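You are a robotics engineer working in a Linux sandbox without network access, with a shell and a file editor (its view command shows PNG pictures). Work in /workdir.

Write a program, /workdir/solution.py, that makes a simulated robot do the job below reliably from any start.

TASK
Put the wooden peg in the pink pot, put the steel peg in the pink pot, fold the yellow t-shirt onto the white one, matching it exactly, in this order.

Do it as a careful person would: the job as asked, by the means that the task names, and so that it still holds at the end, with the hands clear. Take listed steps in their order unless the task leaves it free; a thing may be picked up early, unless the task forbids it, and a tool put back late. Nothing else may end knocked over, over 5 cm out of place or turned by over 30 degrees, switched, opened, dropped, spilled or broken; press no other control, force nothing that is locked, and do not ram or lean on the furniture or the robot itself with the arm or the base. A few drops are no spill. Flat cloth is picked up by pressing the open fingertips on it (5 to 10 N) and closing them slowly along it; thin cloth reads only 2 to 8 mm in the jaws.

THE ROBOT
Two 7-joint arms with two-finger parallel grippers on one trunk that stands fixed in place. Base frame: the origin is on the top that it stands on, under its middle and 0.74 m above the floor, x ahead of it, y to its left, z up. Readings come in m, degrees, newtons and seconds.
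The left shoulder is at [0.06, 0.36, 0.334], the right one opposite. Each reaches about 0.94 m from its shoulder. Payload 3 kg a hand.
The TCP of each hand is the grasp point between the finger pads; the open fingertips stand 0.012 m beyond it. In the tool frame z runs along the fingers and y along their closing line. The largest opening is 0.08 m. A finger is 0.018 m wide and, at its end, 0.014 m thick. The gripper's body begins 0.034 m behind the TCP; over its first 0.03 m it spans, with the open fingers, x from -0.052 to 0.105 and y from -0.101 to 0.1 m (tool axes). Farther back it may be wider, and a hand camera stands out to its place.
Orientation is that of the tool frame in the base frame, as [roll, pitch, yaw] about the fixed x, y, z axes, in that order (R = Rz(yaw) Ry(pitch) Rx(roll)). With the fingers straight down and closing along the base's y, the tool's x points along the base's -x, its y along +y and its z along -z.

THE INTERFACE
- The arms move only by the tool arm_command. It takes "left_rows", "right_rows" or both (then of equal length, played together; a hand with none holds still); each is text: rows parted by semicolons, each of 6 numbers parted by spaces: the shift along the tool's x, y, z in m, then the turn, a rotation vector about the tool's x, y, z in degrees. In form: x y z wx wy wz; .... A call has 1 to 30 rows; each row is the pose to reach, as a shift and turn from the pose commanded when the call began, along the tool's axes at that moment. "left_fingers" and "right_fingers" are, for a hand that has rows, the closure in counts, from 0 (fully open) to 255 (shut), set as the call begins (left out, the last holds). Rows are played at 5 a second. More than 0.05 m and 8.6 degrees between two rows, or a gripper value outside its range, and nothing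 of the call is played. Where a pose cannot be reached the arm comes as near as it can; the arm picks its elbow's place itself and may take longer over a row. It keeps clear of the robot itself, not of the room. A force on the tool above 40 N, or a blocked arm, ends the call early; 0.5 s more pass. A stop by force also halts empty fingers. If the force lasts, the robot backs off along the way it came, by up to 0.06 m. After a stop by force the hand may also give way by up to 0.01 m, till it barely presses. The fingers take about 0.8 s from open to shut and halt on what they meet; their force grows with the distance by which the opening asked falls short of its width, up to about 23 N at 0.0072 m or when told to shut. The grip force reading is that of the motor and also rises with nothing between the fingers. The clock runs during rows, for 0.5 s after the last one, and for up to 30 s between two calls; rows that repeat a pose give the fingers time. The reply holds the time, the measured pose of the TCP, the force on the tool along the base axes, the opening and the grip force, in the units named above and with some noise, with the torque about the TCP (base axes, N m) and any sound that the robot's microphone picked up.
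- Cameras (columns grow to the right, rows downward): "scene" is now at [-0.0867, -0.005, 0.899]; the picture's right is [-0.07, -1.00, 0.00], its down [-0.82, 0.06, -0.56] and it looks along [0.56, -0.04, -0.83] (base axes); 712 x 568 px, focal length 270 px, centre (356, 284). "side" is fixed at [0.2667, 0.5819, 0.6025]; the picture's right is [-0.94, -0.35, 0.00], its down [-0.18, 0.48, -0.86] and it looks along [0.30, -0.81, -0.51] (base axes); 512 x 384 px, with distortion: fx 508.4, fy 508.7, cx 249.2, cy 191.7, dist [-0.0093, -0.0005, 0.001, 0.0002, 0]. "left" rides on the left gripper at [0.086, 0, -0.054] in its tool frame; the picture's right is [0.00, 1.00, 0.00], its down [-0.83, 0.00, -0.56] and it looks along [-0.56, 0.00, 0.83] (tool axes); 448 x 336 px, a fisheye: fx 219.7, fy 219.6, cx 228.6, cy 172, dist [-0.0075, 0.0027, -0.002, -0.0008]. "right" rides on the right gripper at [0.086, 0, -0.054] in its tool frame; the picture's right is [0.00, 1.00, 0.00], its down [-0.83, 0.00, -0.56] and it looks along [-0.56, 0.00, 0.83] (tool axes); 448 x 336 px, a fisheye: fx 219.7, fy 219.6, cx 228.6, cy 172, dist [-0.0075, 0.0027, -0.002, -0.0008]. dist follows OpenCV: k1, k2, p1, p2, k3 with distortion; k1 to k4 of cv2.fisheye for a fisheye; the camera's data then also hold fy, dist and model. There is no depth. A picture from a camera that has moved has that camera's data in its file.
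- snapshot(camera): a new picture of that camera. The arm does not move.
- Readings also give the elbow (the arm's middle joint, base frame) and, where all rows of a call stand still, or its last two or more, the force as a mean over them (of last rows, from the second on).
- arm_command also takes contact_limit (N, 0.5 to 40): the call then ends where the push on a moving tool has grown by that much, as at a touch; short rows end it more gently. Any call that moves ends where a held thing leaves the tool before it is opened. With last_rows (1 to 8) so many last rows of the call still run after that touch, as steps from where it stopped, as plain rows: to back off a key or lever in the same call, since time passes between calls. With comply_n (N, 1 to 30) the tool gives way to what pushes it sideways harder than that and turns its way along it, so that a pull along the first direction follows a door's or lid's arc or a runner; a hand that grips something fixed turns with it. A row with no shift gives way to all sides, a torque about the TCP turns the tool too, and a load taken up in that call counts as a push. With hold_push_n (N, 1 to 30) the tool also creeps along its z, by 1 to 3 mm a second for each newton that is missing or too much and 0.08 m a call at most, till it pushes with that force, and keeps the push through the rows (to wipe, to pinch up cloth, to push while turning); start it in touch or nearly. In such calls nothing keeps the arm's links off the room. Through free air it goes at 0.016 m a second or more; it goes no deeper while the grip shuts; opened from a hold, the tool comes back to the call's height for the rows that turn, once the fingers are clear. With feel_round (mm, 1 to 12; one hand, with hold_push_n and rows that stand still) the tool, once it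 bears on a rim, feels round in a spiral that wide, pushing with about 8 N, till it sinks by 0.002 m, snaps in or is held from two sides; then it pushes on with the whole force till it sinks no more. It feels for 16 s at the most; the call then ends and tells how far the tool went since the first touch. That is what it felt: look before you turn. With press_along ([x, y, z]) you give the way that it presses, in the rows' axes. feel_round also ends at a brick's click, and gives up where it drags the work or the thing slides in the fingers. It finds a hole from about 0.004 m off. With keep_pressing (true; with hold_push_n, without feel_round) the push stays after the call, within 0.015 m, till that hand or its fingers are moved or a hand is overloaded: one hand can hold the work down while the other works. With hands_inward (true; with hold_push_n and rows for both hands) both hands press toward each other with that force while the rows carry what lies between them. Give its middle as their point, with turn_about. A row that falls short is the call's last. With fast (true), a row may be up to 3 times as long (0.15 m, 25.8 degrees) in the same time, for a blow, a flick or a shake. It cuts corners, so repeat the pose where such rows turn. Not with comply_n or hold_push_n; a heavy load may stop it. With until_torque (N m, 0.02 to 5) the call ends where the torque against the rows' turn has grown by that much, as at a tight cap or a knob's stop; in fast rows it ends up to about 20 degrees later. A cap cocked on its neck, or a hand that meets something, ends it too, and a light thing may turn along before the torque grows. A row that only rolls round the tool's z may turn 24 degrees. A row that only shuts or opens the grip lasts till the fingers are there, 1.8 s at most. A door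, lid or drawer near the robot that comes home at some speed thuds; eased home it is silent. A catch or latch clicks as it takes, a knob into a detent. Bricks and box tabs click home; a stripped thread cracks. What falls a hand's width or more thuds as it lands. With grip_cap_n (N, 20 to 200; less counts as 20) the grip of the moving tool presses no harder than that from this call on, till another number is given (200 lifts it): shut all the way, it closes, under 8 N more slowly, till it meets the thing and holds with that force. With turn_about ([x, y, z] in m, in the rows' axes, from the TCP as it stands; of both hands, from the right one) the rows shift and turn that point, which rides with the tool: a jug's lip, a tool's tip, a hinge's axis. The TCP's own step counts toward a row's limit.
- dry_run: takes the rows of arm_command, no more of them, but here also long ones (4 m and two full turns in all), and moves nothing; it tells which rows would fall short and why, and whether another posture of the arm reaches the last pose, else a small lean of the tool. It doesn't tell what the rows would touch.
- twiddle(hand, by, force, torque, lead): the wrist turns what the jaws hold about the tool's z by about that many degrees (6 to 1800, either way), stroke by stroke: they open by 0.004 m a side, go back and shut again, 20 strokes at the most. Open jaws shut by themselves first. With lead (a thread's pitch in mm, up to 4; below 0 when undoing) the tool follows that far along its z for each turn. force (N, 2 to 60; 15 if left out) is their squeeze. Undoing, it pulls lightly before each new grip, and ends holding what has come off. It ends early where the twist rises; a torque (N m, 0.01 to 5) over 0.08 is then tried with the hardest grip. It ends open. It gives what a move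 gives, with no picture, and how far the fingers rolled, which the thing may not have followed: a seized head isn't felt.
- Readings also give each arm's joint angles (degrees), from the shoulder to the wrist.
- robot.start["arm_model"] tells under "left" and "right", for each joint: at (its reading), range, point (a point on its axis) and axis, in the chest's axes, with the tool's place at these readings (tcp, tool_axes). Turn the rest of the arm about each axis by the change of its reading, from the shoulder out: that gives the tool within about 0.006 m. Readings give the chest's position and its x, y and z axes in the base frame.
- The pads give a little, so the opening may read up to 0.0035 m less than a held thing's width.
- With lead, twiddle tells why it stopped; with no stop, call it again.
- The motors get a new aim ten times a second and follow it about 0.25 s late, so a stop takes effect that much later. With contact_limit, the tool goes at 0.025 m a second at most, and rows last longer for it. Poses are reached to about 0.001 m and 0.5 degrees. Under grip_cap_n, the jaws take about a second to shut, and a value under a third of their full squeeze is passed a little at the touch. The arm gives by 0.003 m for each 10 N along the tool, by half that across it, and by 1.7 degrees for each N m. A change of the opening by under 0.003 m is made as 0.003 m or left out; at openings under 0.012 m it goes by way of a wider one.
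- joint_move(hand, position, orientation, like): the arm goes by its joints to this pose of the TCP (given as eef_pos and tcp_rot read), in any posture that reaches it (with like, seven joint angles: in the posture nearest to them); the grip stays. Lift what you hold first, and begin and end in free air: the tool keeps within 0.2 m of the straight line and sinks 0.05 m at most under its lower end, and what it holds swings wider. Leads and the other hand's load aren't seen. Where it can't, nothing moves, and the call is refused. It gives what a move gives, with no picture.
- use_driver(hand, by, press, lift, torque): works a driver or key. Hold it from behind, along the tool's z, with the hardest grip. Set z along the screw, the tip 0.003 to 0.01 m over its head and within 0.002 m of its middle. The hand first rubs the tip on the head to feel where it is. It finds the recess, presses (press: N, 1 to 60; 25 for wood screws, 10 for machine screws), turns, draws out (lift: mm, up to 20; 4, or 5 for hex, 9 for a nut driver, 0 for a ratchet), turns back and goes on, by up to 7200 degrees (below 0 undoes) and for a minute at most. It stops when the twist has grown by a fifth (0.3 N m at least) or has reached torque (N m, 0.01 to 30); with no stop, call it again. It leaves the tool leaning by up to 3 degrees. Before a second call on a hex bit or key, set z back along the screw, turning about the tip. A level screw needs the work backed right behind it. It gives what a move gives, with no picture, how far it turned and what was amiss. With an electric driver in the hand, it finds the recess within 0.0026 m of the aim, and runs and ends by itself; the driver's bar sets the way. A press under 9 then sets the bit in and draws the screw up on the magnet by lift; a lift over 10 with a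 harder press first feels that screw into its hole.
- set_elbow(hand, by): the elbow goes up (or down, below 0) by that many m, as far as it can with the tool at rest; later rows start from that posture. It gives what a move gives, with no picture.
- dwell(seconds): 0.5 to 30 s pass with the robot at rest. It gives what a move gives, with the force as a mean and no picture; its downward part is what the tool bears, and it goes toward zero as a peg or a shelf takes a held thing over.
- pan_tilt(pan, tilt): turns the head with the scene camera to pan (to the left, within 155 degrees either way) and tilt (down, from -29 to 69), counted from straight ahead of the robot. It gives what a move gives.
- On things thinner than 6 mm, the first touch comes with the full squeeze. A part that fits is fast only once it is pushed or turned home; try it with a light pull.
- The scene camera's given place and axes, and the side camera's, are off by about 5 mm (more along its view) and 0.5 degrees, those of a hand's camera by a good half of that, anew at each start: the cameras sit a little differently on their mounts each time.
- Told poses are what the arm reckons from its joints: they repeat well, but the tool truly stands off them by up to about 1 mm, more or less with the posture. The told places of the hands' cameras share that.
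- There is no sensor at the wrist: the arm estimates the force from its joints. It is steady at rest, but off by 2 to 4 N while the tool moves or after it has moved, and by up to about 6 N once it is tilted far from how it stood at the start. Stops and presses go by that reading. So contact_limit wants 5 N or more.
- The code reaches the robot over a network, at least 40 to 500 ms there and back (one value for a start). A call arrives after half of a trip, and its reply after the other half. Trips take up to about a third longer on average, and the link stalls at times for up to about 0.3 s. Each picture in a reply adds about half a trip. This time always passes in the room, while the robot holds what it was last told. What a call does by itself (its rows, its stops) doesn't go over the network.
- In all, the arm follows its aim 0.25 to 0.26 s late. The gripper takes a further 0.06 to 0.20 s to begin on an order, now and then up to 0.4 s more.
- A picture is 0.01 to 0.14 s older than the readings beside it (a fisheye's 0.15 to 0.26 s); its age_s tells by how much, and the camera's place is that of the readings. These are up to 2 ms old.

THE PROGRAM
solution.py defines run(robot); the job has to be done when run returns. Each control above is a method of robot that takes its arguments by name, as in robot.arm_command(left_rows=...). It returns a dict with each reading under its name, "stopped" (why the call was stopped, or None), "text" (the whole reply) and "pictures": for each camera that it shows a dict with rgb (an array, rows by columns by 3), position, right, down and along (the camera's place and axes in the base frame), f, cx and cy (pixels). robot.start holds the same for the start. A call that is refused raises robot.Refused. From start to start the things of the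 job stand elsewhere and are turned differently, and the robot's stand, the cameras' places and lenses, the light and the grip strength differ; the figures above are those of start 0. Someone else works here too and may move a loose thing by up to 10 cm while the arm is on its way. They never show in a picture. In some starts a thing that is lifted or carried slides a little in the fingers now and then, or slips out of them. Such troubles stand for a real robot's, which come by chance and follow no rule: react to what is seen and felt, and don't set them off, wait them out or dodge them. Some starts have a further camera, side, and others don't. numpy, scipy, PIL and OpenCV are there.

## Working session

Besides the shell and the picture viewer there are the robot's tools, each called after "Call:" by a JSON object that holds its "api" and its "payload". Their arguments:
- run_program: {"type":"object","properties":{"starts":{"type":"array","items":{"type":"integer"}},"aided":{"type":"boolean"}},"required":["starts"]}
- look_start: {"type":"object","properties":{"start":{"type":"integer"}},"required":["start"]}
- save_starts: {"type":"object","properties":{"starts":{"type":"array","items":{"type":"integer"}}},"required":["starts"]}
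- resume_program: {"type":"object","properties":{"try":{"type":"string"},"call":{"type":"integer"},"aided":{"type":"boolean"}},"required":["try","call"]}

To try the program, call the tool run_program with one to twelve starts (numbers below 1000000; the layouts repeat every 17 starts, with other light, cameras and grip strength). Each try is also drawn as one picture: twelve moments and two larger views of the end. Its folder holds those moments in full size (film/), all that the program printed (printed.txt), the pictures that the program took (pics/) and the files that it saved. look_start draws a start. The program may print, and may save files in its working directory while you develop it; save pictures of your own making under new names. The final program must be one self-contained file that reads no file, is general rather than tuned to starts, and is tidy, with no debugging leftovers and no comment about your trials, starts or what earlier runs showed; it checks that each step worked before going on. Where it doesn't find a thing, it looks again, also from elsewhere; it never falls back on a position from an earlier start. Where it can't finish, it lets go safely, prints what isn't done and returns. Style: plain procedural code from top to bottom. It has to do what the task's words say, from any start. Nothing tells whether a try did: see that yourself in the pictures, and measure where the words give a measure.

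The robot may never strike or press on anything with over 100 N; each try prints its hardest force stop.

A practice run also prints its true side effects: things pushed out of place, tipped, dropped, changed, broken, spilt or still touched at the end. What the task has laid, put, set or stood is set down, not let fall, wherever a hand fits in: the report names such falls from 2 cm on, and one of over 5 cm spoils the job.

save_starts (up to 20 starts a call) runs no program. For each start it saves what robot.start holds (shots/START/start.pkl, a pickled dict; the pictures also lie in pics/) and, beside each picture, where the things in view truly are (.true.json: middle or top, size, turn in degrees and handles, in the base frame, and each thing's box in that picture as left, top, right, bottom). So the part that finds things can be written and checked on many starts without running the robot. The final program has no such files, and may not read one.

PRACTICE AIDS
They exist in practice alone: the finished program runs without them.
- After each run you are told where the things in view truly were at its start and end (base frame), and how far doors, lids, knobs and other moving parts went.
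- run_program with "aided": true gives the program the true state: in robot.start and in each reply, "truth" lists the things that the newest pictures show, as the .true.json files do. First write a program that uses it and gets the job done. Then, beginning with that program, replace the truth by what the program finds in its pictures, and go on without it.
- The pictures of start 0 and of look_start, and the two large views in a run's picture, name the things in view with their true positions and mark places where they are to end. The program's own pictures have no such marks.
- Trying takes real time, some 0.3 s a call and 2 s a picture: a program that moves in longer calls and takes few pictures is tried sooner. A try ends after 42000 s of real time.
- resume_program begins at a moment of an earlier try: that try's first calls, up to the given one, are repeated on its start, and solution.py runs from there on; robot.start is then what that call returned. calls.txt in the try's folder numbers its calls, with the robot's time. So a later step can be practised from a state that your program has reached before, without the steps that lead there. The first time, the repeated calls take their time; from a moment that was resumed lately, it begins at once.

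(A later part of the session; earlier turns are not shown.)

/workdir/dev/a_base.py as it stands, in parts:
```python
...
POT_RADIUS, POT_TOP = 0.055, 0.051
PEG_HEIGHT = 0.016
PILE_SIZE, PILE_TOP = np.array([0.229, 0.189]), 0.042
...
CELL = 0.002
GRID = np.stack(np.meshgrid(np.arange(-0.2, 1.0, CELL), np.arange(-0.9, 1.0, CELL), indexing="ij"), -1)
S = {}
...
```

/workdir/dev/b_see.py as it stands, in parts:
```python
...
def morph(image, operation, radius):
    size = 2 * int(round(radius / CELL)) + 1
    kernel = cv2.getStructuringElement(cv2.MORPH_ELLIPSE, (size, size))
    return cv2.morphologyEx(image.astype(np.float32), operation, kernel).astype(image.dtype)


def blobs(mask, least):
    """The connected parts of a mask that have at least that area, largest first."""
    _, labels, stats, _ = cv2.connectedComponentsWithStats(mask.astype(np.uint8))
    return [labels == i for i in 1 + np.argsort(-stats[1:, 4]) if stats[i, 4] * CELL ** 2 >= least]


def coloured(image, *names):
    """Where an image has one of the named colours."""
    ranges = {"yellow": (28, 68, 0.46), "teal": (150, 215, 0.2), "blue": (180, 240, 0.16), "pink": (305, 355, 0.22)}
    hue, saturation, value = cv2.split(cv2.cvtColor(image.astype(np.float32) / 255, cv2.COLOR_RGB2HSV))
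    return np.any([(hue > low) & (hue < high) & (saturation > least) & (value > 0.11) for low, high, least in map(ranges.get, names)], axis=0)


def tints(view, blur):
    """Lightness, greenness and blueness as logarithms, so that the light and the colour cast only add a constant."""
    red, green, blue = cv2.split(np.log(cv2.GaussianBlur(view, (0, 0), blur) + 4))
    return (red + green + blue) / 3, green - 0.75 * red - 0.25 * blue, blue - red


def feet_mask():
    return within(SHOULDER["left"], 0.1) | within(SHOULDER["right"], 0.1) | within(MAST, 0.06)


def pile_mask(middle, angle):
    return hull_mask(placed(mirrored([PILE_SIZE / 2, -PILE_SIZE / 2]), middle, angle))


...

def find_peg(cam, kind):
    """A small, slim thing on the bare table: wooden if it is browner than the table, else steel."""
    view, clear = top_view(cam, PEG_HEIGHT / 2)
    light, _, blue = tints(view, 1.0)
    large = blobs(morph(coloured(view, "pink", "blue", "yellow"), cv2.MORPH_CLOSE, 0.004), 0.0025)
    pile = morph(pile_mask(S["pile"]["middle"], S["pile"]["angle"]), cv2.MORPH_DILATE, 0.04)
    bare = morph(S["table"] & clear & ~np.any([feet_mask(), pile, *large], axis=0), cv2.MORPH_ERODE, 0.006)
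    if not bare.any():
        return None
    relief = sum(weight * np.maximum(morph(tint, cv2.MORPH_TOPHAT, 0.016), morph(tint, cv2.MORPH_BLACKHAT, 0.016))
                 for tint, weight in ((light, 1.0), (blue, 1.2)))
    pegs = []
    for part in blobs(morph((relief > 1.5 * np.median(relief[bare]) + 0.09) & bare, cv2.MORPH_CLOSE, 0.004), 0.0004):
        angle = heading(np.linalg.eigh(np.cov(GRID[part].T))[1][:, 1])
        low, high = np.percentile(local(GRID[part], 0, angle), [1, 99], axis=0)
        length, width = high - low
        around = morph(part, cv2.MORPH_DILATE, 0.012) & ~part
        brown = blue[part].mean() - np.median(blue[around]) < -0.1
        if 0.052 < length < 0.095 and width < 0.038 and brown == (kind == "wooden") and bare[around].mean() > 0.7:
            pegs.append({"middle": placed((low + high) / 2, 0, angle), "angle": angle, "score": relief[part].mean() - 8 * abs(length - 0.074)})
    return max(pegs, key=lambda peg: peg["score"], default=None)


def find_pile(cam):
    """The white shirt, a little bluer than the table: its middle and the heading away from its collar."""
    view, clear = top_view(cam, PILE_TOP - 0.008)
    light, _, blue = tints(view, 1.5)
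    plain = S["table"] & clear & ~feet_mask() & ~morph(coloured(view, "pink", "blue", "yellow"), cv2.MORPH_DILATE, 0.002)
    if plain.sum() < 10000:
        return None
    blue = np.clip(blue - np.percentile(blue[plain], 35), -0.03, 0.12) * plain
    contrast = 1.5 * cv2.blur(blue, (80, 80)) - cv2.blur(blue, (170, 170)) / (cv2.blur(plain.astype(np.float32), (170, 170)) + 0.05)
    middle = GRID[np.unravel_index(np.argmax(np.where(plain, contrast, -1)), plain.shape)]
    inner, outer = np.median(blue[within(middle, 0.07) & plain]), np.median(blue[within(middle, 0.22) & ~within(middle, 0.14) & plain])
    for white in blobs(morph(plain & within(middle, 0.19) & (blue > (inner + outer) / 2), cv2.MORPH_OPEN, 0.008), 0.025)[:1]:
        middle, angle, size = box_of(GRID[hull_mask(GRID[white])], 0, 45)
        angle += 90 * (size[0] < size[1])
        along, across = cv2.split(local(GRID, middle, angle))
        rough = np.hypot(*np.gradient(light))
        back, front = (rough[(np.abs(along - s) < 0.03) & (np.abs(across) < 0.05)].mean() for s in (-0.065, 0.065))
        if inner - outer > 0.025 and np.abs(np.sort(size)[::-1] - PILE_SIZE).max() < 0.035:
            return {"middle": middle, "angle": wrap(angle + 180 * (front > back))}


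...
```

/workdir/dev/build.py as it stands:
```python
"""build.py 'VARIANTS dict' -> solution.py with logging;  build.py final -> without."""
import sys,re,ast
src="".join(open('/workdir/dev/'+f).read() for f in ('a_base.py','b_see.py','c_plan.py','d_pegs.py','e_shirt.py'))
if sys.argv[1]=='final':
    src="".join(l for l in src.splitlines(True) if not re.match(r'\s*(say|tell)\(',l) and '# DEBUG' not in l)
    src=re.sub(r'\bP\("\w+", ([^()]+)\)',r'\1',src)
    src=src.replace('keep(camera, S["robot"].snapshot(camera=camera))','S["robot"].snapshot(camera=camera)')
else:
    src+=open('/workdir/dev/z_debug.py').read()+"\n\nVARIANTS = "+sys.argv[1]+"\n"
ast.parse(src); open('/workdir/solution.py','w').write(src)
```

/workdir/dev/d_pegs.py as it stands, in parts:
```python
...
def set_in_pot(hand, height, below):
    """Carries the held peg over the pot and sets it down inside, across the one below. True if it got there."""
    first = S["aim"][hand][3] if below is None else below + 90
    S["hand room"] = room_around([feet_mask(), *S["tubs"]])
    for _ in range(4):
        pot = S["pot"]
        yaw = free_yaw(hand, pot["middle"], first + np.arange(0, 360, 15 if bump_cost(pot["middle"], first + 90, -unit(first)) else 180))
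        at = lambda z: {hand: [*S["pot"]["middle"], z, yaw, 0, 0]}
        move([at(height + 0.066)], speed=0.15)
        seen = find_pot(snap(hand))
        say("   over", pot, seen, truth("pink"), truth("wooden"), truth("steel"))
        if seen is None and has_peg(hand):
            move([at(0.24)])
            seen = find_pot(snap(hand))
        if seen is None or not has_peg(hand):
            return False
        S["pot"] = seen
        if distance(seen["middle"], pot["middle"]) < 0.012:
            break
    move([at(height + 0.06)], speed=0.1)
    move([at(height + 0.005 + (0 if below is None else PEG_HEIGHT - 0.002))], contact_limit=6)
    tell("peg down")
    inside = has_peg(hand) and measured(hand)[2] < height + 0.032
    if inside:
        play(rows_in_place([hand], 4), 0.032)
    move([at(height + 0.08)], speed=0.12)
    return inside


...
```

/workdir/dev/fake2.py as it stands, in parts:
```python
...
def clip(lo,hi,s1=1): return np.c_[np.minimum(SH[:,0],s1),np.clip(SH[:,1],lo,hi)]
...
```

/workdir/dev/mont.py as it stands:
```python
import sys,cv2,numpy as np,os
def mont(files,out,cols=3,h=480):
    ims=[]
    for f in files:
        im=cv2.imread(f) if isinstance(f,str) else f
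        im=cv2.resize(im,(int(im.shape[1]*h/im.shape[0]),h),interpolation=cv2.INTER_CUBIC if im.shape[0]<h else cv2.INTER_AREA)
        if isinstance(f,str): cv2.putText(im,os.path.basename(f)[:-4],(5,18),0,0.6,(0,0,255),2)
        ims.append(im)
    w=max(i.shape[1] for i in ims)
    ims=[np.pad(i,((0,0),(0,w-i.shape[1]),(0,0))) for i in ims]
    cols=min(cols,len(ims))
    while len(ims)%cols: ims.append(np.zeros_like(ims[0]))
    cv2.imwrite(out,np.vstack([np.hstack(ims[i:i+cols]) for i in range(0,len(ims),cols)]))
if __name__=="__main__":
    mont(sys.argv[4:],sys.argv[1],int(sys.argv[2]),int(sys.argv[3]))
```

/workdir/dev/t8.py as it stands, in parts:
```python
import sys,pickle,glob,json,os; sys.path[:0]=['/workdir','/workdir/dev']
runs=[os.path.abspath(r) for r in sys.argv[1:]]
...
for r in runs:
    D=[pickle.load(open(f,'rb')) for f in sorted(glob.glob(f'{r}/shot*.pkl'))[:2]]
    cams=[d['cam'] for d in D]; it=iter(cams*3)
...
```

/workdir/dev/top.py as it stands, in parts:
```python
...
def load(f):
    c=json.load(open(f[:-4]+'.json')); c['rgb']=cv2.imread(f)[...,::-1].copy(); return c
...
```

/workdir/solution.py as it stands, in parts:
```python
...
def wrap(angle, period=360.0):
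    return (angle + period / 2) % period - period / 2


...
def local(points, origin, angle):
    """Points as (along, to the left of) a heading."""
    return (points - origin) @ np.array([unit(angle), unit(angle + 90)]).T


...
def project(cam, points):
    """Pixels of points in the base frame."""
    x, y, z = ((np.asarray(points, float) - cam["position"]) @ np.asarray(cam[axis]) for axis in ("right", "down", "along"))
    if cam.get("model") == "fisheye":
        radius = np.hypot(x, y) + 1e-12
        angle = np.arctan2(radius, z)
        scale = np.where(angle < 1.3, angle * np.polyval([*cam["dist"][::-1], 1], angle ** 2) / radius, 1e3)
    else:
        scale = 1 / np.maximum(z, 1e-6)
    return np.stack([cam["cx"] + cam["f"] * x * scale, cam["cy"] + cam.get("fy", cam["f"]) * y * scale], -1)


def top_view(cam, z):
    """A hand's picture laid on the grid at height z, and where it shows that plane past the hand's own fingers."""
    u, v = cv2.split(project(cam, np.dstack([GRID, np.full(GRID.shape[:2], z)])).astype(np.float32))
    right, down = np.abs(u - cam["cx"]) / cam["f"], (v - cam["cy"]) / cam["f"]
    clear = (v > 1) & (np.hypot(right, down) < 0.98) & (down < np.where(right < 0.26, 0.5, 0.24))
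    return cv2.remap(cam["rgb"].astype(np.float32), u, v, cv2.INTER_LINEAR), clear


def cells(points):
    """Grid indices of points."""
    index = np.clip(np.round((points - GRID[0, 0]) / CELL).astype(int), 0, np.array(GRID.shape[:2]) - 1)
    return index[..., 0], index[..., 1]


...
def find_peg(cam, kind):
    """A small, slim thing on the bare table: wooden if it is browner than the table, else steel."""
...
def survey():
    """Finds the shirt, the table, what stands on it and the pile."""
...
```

Call:
{"api": "run_program", "payload": {"starts": [112,117,120], "aided": true}}

```text
start 112: the program ran to its end; ended at 66 s after 47 calls; force stops 0; side effects: none; picture: runs/012_start112/film.png
truly, at the start (base frame, m): wooden peg middle [0.623, -0.132, 0.008], turned -18.0 degrees; pink pot middle [0.494, -0.175, 0.025], turned 61.0 degrees; steel peg middle [0.628, -0.288, 0.008], turned 55.0 degrees; yellow t-shirt middle [0.517, 0.161, 0.032], its own corners (two of the hem, then the upper outer ends) [[0.596, 0.165, 0.001], [0.524, 0.157, 0.001], [0.468, 0.259, 0.001], [0.572, 0.084, 0.001]], the middle of its top edge [0.433, 0.183, 0.005], 20% lying open
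truly, at the end (base frame, m): wooden peg middle [0.503, -0.175, 0.012], turned -9.0 degrees; pink pot middle [0.497, -0.176, 0.025], turned 61.0 degrees; steel peg middle [0.628, -0.288, 0.008], turned 55.0 degrees; yellow t-shirt middle [0.517, 0.161, 0.032], its own corners (two of the hem, then the upper outer ends) [[0.596, 0.165, 0.001], [0.524, 0.157, 0.001], [0.468, 0.259, 0.001], [0.572, 0.084, 0.001]], the middle of its top edge [0.433, 0.183, 0.005], 20% lying open; folded white t-shirt middle [0.549, 0.545, 0.031], turned 91.0 degrees; folded blue t-shirt middle [0.55, 0.542, 0.01], turned 89.0 degrees; blue washing trug middle [0.248, 0.575, 0.043], turned -6.0 degrees
Stopped: the steel peg could not be put in the pot
Not done: put the steel peg in the pot; fold the yellow shirt; match it to the white one

start 117: the program ran to its end; ended at 62 s after 47 calls; force stops 0; side effects: none; picture: runs/012_start117/film.png
truly, at the start (base frame, m): wooden peg middle [0.219, -0.171, 0.008], turned 38.0 degrees; pink pot middle [0.083, -0.096, 0.025], turned 38.0 degrees; steel peg middle [0.151, -0.259, 0.008], turned 45.0 degrees; yellow t-shirt middle [0.338, 0.102, 0.032], its own corners (two of the hem, then the upper outer ends) [[0.397, 0.049, 0.001], [0.34, 0.094, 0.001], [0.372, 0.206, 0.001], [0.322, 0.009, 0.001]], the middle of its top edge [0.294, 0.177, 0.005], 20% lying open; folded white t-shirt middle [0.636, 0.349, 0.031], turned 46.0 degrees; folded blue t-shirt middle [0.634, 0.346, 0.01], turned 44.0 degrees
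truly, at the end (base frame, m): wooden peg middle [0.089, -0.095, 0.012], turned -21.0 degrees; pink pot middle [0.083, -0.096, 0.025], turned 38.0 degrees; steel peg middle [0.151, -0.259, 0.008], turned 45.0 degrees; yellow t-shirt middle [0.338, 0.102, 0.032], its own corners (two of the hem, then the upper outer ends) [[0.397, 0.049, 0.001], [0.34, 0.094, 0.001], [0.372, 0.206, 0.001], [0.322, 0.009, 0.001]], the middle of its top edge [0.294, 0.177, 0.005], 20% lying open; folded white t-shirt middle [0.636, 0.349, 0.031], turned 46.0 degrees; folded blue t-shirt middle [0.634, 0.346, 0.01], turned 44.0 degrees; blue washing trug middle [0.457, 0.617, 0.043], turned -45.0 degrees
Stopped: the steel peg was not found
Not done: put the steel peg in the pot; fold the yellow shirt; match it to the white one

start 120: the program ran to its end; ended at 56 s after 44 calls; force stops 0; side effects: none; picture: runs/012_start120/film.png
truly, at the start (base frame, m): wooden peg middle [0.646, -0.149, 0.008], turned -71.0 degrees; pink pot middle [0.513, -0.149, 0.025], turned -68.0 degrees; steel peg middle [0.614, -0.293, 0.008], turned 85.0 degrees; yellow t-shirt middle [0.523, 0.179, 0.032], its own corners (two of the hem, then the upper outer ends) [[0.444, 0.175, 0.001], [0.516, 0.183, 0.001], [0.572, 0.081, 0.001], [0.468, 0.256, 0.001]], the middle of its top edge [0.607, 0.157, 0.005], 20% lying open
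truly, at the end (base frame, m): wooden peg middle [0.512, -0.145, 0.012], turned -69.0 degrees; pink pot middle [0.513, -0.149, 0.025], turned -68.0 degrees; steel peg middle [0.614, -0.293, 0.008], turned 85.0 degrees; yellow t-shirt middle [0.523, 0.179, 0.032], its own corners (two of the hem, then the upper outer ends) [[0.444, 0.175, 0.001], [0.516, 0.183, 0.001], [0.572, 0.081, 0.001], [0.468, 0.256, 0.001]], the middle of its top edge [0.607, 0.157, 0.005], 20% lying open; folded white t-shirt middle [0.54, 0.56, 0.031], turned 86.0 degrees; folded blue t-shirt middle [0.542, 0.561, 0.01], turned 83.0 degrees; blue washing trug middle [0.229, 0.571, 0.043], turned -5.0 degrees
Stopped: the steel peg could not be put in the pot
Not done: put the steel peg in the pot; fold the yellow shirt; match it to the white one
```

```bash
cd /workdir && for s in 112 117; do sed -e 's/np.float64//g; s/array//g' runs/012_start$s/log.txt | cut -c1-330 | head -34; done; python3 dev/mont.py v/m.png 5 300 $(ls runs/012_start112/pics/*right.png | sed -n 2,8p) $(ls runs/012_start117/pics/*left.png | sed -n 3,10p)
```

```text
   shot 1 left
   shot 2 right
survey {'middle': ([0.54146133, 0.54242561]), 'angle': (2.0)} {'middle': ([ 0.49026299, -0.17991209]), 'covered': (0.0)} 1
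   shot 3 right
   hover wooden {'middle': ([ 0.61692604, -0.13725346]), 'angle': (163.73386267208295), 'score': (0.5399953351738563)} {'middle': ([ 0.61911157, -0.13149154]), 'angle': (171.61828247602554), 'score': (0.37548579677794736)} {'centre': [0.623, -0.132, 0.008], 'yaw': -18.0, 'tilt': 0}
[peg shut] t=15.2 real=39 | l 0.478 0.323 0.300 -0 -0 0 F[2.7, -0.8, -1.4] w0.0801 | r 0.618 -0.132 0.015 172 -0 0 F[-0.1, 1.4, 0.0] w0.0161
   shot 4 right
   over {'middle': ([ 0.49026299, -0.17991209]), 'covered': (0.0)} {'middle': ([ 0.49912906, -0.17435482]), 'covered': (0.001536)} {'centre': [0.494, -0.175, 0.025], 'yaw': 61.0, 'tilt': 0} {'centre': [0.494, -0.181, 0.075], 'yaw': -10.0, 'tilt': 0} {'centre': [0.628, -0.288, 0.008], 'yaw': 55.0, 'tilt': 0}
[peg down] t=22.1 real=66 | l 0.478 0.323 0.300 -0 -0 0 F[2.8, -0.6, -1.8] w0.0801 | r 0.499 -0.175 0.020 172 -0 -0 F[-0.8, -0.3, -1.9] w0.0161
   shot 5 right
   in pot? wooden True {'middle': ([ 0.49455988, -0.17694376]), 'covered': (0.0010119999999999999)} 0.0 {'centre': [0.503, -0.175, 0.012], 'yaw': -9.0, 'tilt': 0}
   shot 6 right
   hover steel {'middle': ([ 0.61848158, -0.29287544]), 'angle': (59.0153855767605), 'score': (0.16359541882100803)} None {'centre': [0.628, -0.288, 0.008], 'yaw': 55.0, 'tilt': 0}
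   shot 7 right
   shot 8 right
   hover steel {'middle': ([ 0.62716009, -0.29082949]), 'angle': (58.52524121288829), 'score': (0.22203074348768614)} None {'centre': [0.628, -0.288, 0.008], 'yaw': 55.0, 'tilt': 0}
   shot 9 right
   shot 10 right
   hover steel {'middle': ([ 0.62766236, -0.29085084]), 'angle': (51.7824377952412), 'score': (0.22786659713534274)} None {'centre': [0.628, -0.288, 0.008], 'yaw': 55.0, 'tilt': 0}
   shot 11 right
   not found from (0, 0) 0 0
   shot 12 right
   not found from (0, 0) 0.2 90
   shot 13 right
   shot 14 right
   hover steel {'middle': ([ 0.62294803, -0.28812398]), 'angle': (54.87841529312051), 'score': (0.25342248244078025)} None {'centre': [0.628, -0.288, 0.008], 'yaw': 55.0, 'tilt': 0}
   shot 15 right
   shot 16 right
   hover steel {'middle': ([ 0.62635783, -0.28945412]), 'angle': (49.633514158225836), 'score': (0.23418291538149305)} None {'centre': [0.628, -0.288, 0.008], 'yaw': 55.0, 'tilt': 0}
   shot 17 right
   shot 18 right
   hover steel {'middle': ([ 0.63022911, -0.29222998]), 'angle': (54.67741662044557), 'score': (0.26208440755353146)} None {'centre': [0.628, -0.288, 0.008], 'yaw': 55.0, 'tilt': 0}
TROUBLE the steel peg could not be put in the pot Traceback (most recent call last):
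  File "solution.py", line 1025, in run
   shot 1 left
   shot 2 right
survey {'middle': ([0.63593751, 0.34615182]), 'angle': (-42.0)} {'middle': ([ 0.08638428, -0.09498792]), 'covered': (0.00021999999999999998)} 1
   shot 3 left
   hover wooden {'middle': ([ 0.21294738, -0.17789359]), 'angle': (-140.32050515284888), 'score': (0.48138823085032134)} {'middle': ([ 0.21306645, -0.17535378]), 'angle': (-139.74828175150463), 'score': (0.3671403629698706)} {'centre': [0.219, -0.171, 0.008], 'yaw': 38.0, 'tilt': 0}
[peg shut] t=17.2 real=46 | l 0.212 -0.175 0.020 -140 -0 0 F[0.7, 0.0, 0.9] w0.0165 | r 0.479 -0.323 0.300 -0 -0 -0 F[-1.3, -0.8, -0.3] w0.0800
   shot 4 left
   over {'middle': ([ 0.08638428, -0.09498792]), 'covered': (0.00021999999999999998)} {'middle': ([ 0.08228335, -0.09228092]), 'covered': (0.001812)} {'centre': [0.083, -0.096, 0.025], 'yaw': 38.0, 'tilt': 0} {'centre': [0.093, -0.098, 0.074], 'yaw': -21.0, 'tilt': 1} {'centre': [0.151, -0.259, 0.008], 'yaw': 45.0, 'tilt': 0}
[peg down] t=25.0 real=74 | l 0.082 -0.092 0.025 -200 -0 0 F[1.6, 0.6, 2.8] w0.0165 | r 0.479 -0.323 0.300 -0 -0 -0 F[-1.4, -0.9, -0.2] w0.0800
   shot 5 left
   in pot? wooden True {'middle': ([ 0.08537801, -0.09596752]), 'covered': (0.001008)} 0.0 {'centre': [0.089, -0.095, 0.012], 'yaw': -21.0, 'tilt': 0}
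   shot 6 left
   resync left [-1.0000e-02  1.1100e-01  9.4000e-02  8.7835e+01 -1.6500e+01 -2.0000e-01] None ['left hand out of reach, approached as far as the arm can: row 4 (row 4: the arm would meet the other arm; short by 0.01 m and 6.0 degrees)', "left joints allow a turn about the tool's z of: [0.0, -90.0]"]
   resync left [-1.0000e-02  1.1100e-01  9.4000e-02  8.7935e+01 -1.6500e+01 -2.0000e-01] None ['left hand out of reach, approached as far as the arm can: row 1 (row 1: the arm would meet the other arm; short by 0.012 m and 7.0 degrees)', "left joints allow a turn about the tool's z of: [0.0, -90.0]"]
   resync left [-1.0000e-02  1.1100e-01  9.4000e-02  8.7935e+01 -1.6500e+01 -2.0000e-01] None ['left hand out of reach, approached as far as the arm can: row 1 (row 1: the arm would meet the other arm; short by 0.012 m and 7.0 degrees)', "left joints allow a turn about the tool's z of: [0.0, -90.0]"]
   shot 7 left
   hover steel {'middle': ([ 0.15458742, -0.25862148]), 'angle': (47.46535660100547), 'score': (0.17581971833587784)} None {'centre': [0.151, -0.259, 0.008], 'yaw': 45.0, 'tilt': 0}
   resync left [-0.053  0.154 -0.025 -0.     4.5   -0.2  ] None ['left hand out of reach, approached as far as the arm can: row 1 (row 1: the arm would meet the other arm; short by 0.041 m and 1.0 degrees)', "left joints allow a turn about the tool's z of: [0.0, -90.0]", "right joints allow a turn about the tool's z of: [0.0, -2
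   resync left [-0.053  0.154 -0.025 -0.     4.5   -0.2  ] None ['left hand out of reach, approached as far as the arm can: row 1 (row 1: the arm would meet the other arm; short by 0.041 m and 1.0 degrees)', "left joints allow a turn about the tool's z of: [0.0, -90.0]"]
   resync left [-0.053  0.154 -0.025 -0.     4.5   -0.2  ] None ['left hand out of reach, approached as far as the arm can: row 1 (row 1: the arm would meet the other arm; short by 0.041 m and 1.0 degrees)', "left joints allow a turn about the tool's z of: [0.0, -90.0]"]
   shot 8 left
   not found from (0, 0) 0 0
   resync left [-5.30e-02  6.80e-02 -2.25e-01 -9.00e+01  4.50e+00 -2.00e-01] None ['left hand out of reach, approached as far as the arm can: row 1 (row 1: the arm would meet the other arm; short by 0.02 m and 8.0 degrees)', "left joints allow a turn about the tool's z of: [0.0, -90.0]", "right joints allow a turn about the tool
   resync left [-5.30e-02  6.80e-02 -2.25e-01 -9.00e+01  4.50e+00 -2.00e-01] None ['left hand out of reach, approached as far as the arm can: row 1 (row 1: the arm would meet the other arm; short by 0.02 m and 8.0 degrees)', "left joints allow a turn about the tool's z of: [0.0, -90.0]"]
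   resync left [-5.30e-02  6.80e-02 -2.25e-01 -9.00e+01  4.50e+00 -2.00e-01] None ['left hand out of reach, approached as far as the arm can: row 1 (row 1: the arm would meet the other arm; short by 0.02 m and 8.0 degrees)', "left joints allow a turn about the tool's z of: [0.0, -90.0]"]
   shot 9 left
   not found from (0, 0) 0.2 90
   resync left [-3.00e-03 -8.20e-02 -2.75e-01 -9.00e+01  4.50e+00 -2.00e-01] None ['left hand out of reach, approached as far as the arm can: row 1 (row 1: the arm would meet the other arm; short by 0.024 m and 8.0 degrees)', "left joints allow a turn about the tool's z of: [0.0, -90.0]", "right joints allow a turn about the too
   resync left [-3.00e-03 -8.20e-02 -2.75e-01 -9.00e+01  4.50e+00 -2.00e-01] None ['left hand out of reach, approached as far as the arm can: row 1 (row 1: the arm would meet the other arm; short by 0.024 m and 8.0 degrees)', "left joints allow a turn about the tool's z of: [0.0, -90.0]"]
   resync left [-3.00e-03 -8.20e-02 -2.75e-01 -9.00e+01  4.50e+00 -2.00e-01] None ['left hand out of reach, approached as far as the arm can: row 1 (row 1: the arm would meet the other arm; short by 0.024 m and 8.0 degrees)', "left joints allow a turn about the tool's z of: [0.0, -90.0]"]
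   shot 10 left
   not found from (-0.05, 0.15) 0.25 90
   resync left [-3.000e-03  2.180e-01 -2.750e-01 -9.000e+01  9.229e+00  5.738e+00] None ['left hand out of reach, approached as far as the arm can: row 1 (row 1: the arm would meet the other arm; short by 0.029 m and 8.0 degrees)', "left joints allow a turn about the tool's z of: [0.0, -90.0]", "right joints allow a turn about t
   resync left [-3.000e-03  2.180e-01 -2.750e-01 -9.000e+01  9.229e+00  5.738e+00] None ['left hand out of reach, approached as far as the arm can: row 1 (row 1: the arm would meet the other arm; short by 0.029 m and 8.0 degrees)', "left joints allow a turn about the tool's z of: [0.0, -90.0]"]
```

View /workdir/v/m.png

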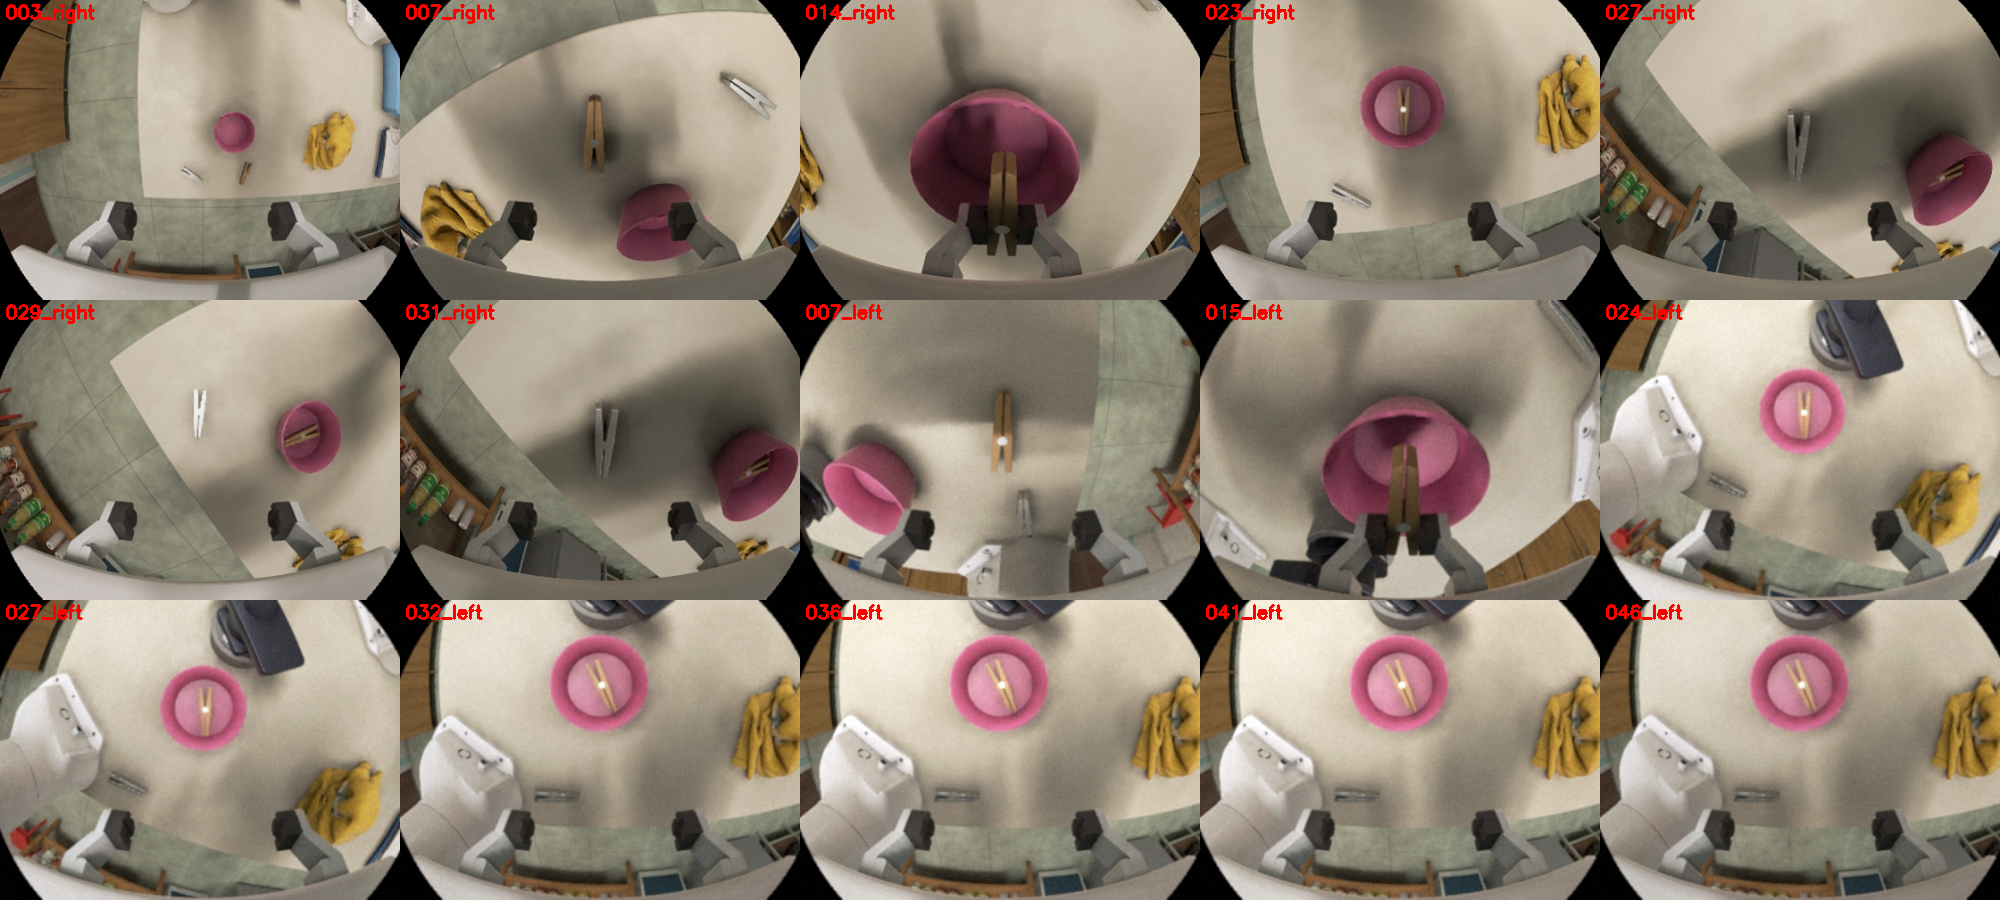

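```bash
cd /workdir && cat > dev/t9.py <<'EOF'
import sys,pickle,glob,json,os; sys.path[:0]=['/workdir','/workdir/dev']
runs=[os.path.abspath(r) for r in sys.argv[2:]]
kind=sys.argv[1]
os.chdir('/tmp')
import solution as M
from solution import *
M.say=lambda *a:None
from mont import mont
ims=[]
for r in runs:
    fs=sorted(glob.glob(f'{r}/shot*.pkl'))
    D=[pickle.load(open(f,'rb')) for f in fs]
    it=iter([d['cam'] for d in D[:2]]*3)
    M.travel=lambda *a:True; M.snap=lambda h: next(it)
    survey()
    for f,d in zip(fs,D):
        t=[t for t in d['truth'] or [] if t['name'].startswith(kind)]
        cam=d['cam']
        if not t or t[0]['centre'][2]>0.009 or cam.get('model')!='fisheye': continue
        c=np.array(t[0]['centre'][:2]); v,clear=top_view(cam,0.008)
        i,j=cells(c)
        if not clear[i,j]: continue
        p=find_peg(cam,kind)
        crop=cv2.resize(np.ascontiguousarray(v[i-35:i+35,j-35:j+35][::-1,::-1,::-1]).astype(np.uint8),(165,165),interpolation=cv2.INTER_CUBIC)
        txt='none' if p is None else '%.0f %.0f %.0f'%(*(1000*local(p['middle'],c,t[0]['yaw'])),wrap(p['angle']-t[0]['yaw'],180))
        cv2.putText(crop,txt,(2,14),0,0.5,(0,0,255) if p is None else (255,0,0),1)
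        cv2.putText(crop,'%s/%s z%.2f'%(r[-3:],os.path.basename(f)[4:7],cam['position'][2]),(2,160),0,0.45,(0,0,0),1)
        ims.append(crop)
mont(ims,'/workdir/v/m.png',12,165)
EOF
python3 dev/t9.py steel runs/012_start{112,117,120} runs/010_start10{0,1,2,3,4,5,6}
```

```text
(no output)
```

View /workdir/v/m.png

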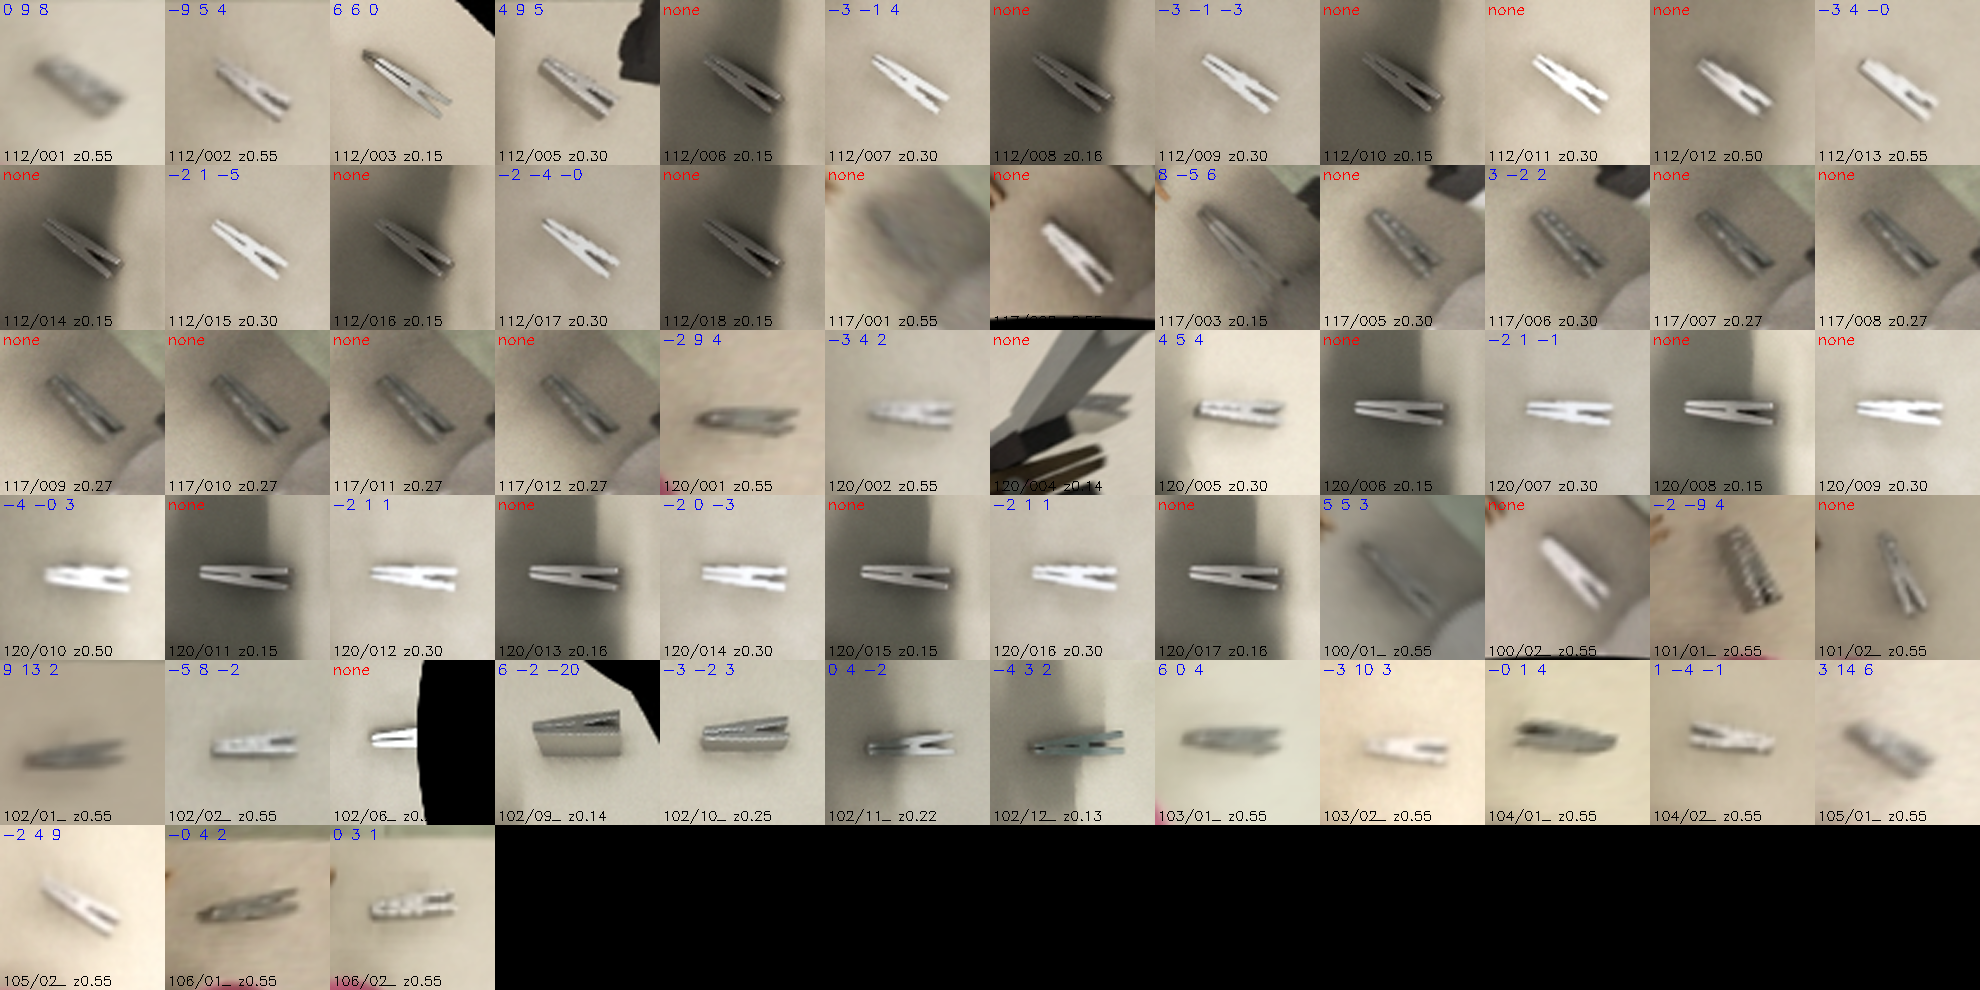

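```bash
cd /workdir && python3 - <<'EOF'
p='dev/b_see.py'; s=open(p).read()
a=s.index('def find_peg'); b=s.index('def find_pile')
s=s[:a]+'''def detail(tint):
    """A tint less its background, which keeps the edges of shadows but not slim things."""
    coarse = np.clip((tint - np.median(tint[tint > tint.min()])) * 80 + 128, 0, 255).astype(np.uint8)
    return (coarse - cv2.medianBlur(coarse, 25).astype(np.float32)) / 80


def find_peg(cam, kind):
    """A slim patch of sharp edges on the bare table: wooden if it is browner than the table, else steel."""
    view, clear = top_view(cam, PEG_SIZE[2] * 0.75)
    light, _, blue = map(detail, tints(view, 0.8))
    large = blobs(morph(coloured(view, "pink", "blue", "yellow"), cv2.MORPH_CLOSE, 0.004), 0.0025)
    pile = morph(pile_mask(S["pile"]["middle"], S["pile"]["angle"]), cv2.MORPH_DILATE, 0.04)
    bare = morph(S["table"] & clear & ~np.any([feet_mask(), pile, *large], axis=0), cv2.MORPH_ERODE, 0.008).astype(np.float32)
    edges = np.minimum(np.hypot(*np.gradient(light)) + np.hypot(*np.gradient(blue)), 0.1) * bare
    offsets = CELL * (np.moveaxis(np.indices((61, 61)), 0, -1) - 30)
    best = {"score": 0.006}
    for angle in np.arange(0, 180, 5.0):
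        points = local(offsets, 0, angle)
        outside = (np.abs(points) - PEG_SIZE[:2] / 2 - 0.002).max(-1)
        mean = lambda image, shape: cv2.filter2D(image, -1, (shape / shape.sum()).astype(np.float32))
        body, ring = np.clip(0.5 - outside / CELL, 0, 1), (outside > 0.002) & (outside < 0.016)
        halves = [mean(edges, body * (points[..., 0] * end > 0)) for end in (1, -1)]
        scores = 0.3 * np.maximum(*halves) + 0.7 * np.minimum(*halves) - 1.5 * mean(edges, ring) / np.maximum(mean(bare, ring), 0.5)
        scores *= (mean(blue, body) < -0.06) == (kind == "wooden")
        if scores.max() > best["score"]:
            best = {"middle": GRID[np.unravel_index(scores.argmax(), scores.shape)], "angle": angle, "score": scores.max()}
    return best if "middle" in best else None


'''+s[b:]
open(p,'w').write(s)
p='dev/a_base.py'; s=open(p).read()
s=s.replace('PEG_HEIGHT = 0.016','PEG_SIZE = np.array([0.072, 0.017, 0.016])')
open(p,'w').write(s)
p='dev/d_pegs.py'; s=open(p).read()
s=s.replace('PEG_HEIGHT','PEG_SIZE[2]')
open(p,'w').write(s)
p='dev/t9.py'; s=open(p).read()
s=s.replace("'%.0f %.0f %.0f'%(*(1000*local(p['middle'],c,t[0]['yaw'])),wrap(p['angle']-t[0]['yaw'],180))","'%.0f %.0f %.0f s%.0f'%(*(1000*local(p['middle'],c,t[0]['yaw'])),wrap(p['angle']-t[0]['yaw'],180),1000*p['score'])")
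open(p,'w').write(s)
EOF
python3 dev/build.py '{"all":{"pegs_only":True}}'; time python3 dev/t9.py steel runs/012_start{112,117,120} runs/010_start10{0,1,2,3,4,5,6}
```

```text
real	3m20.516s
user	3m19.488s
sys	0m1.839s
```

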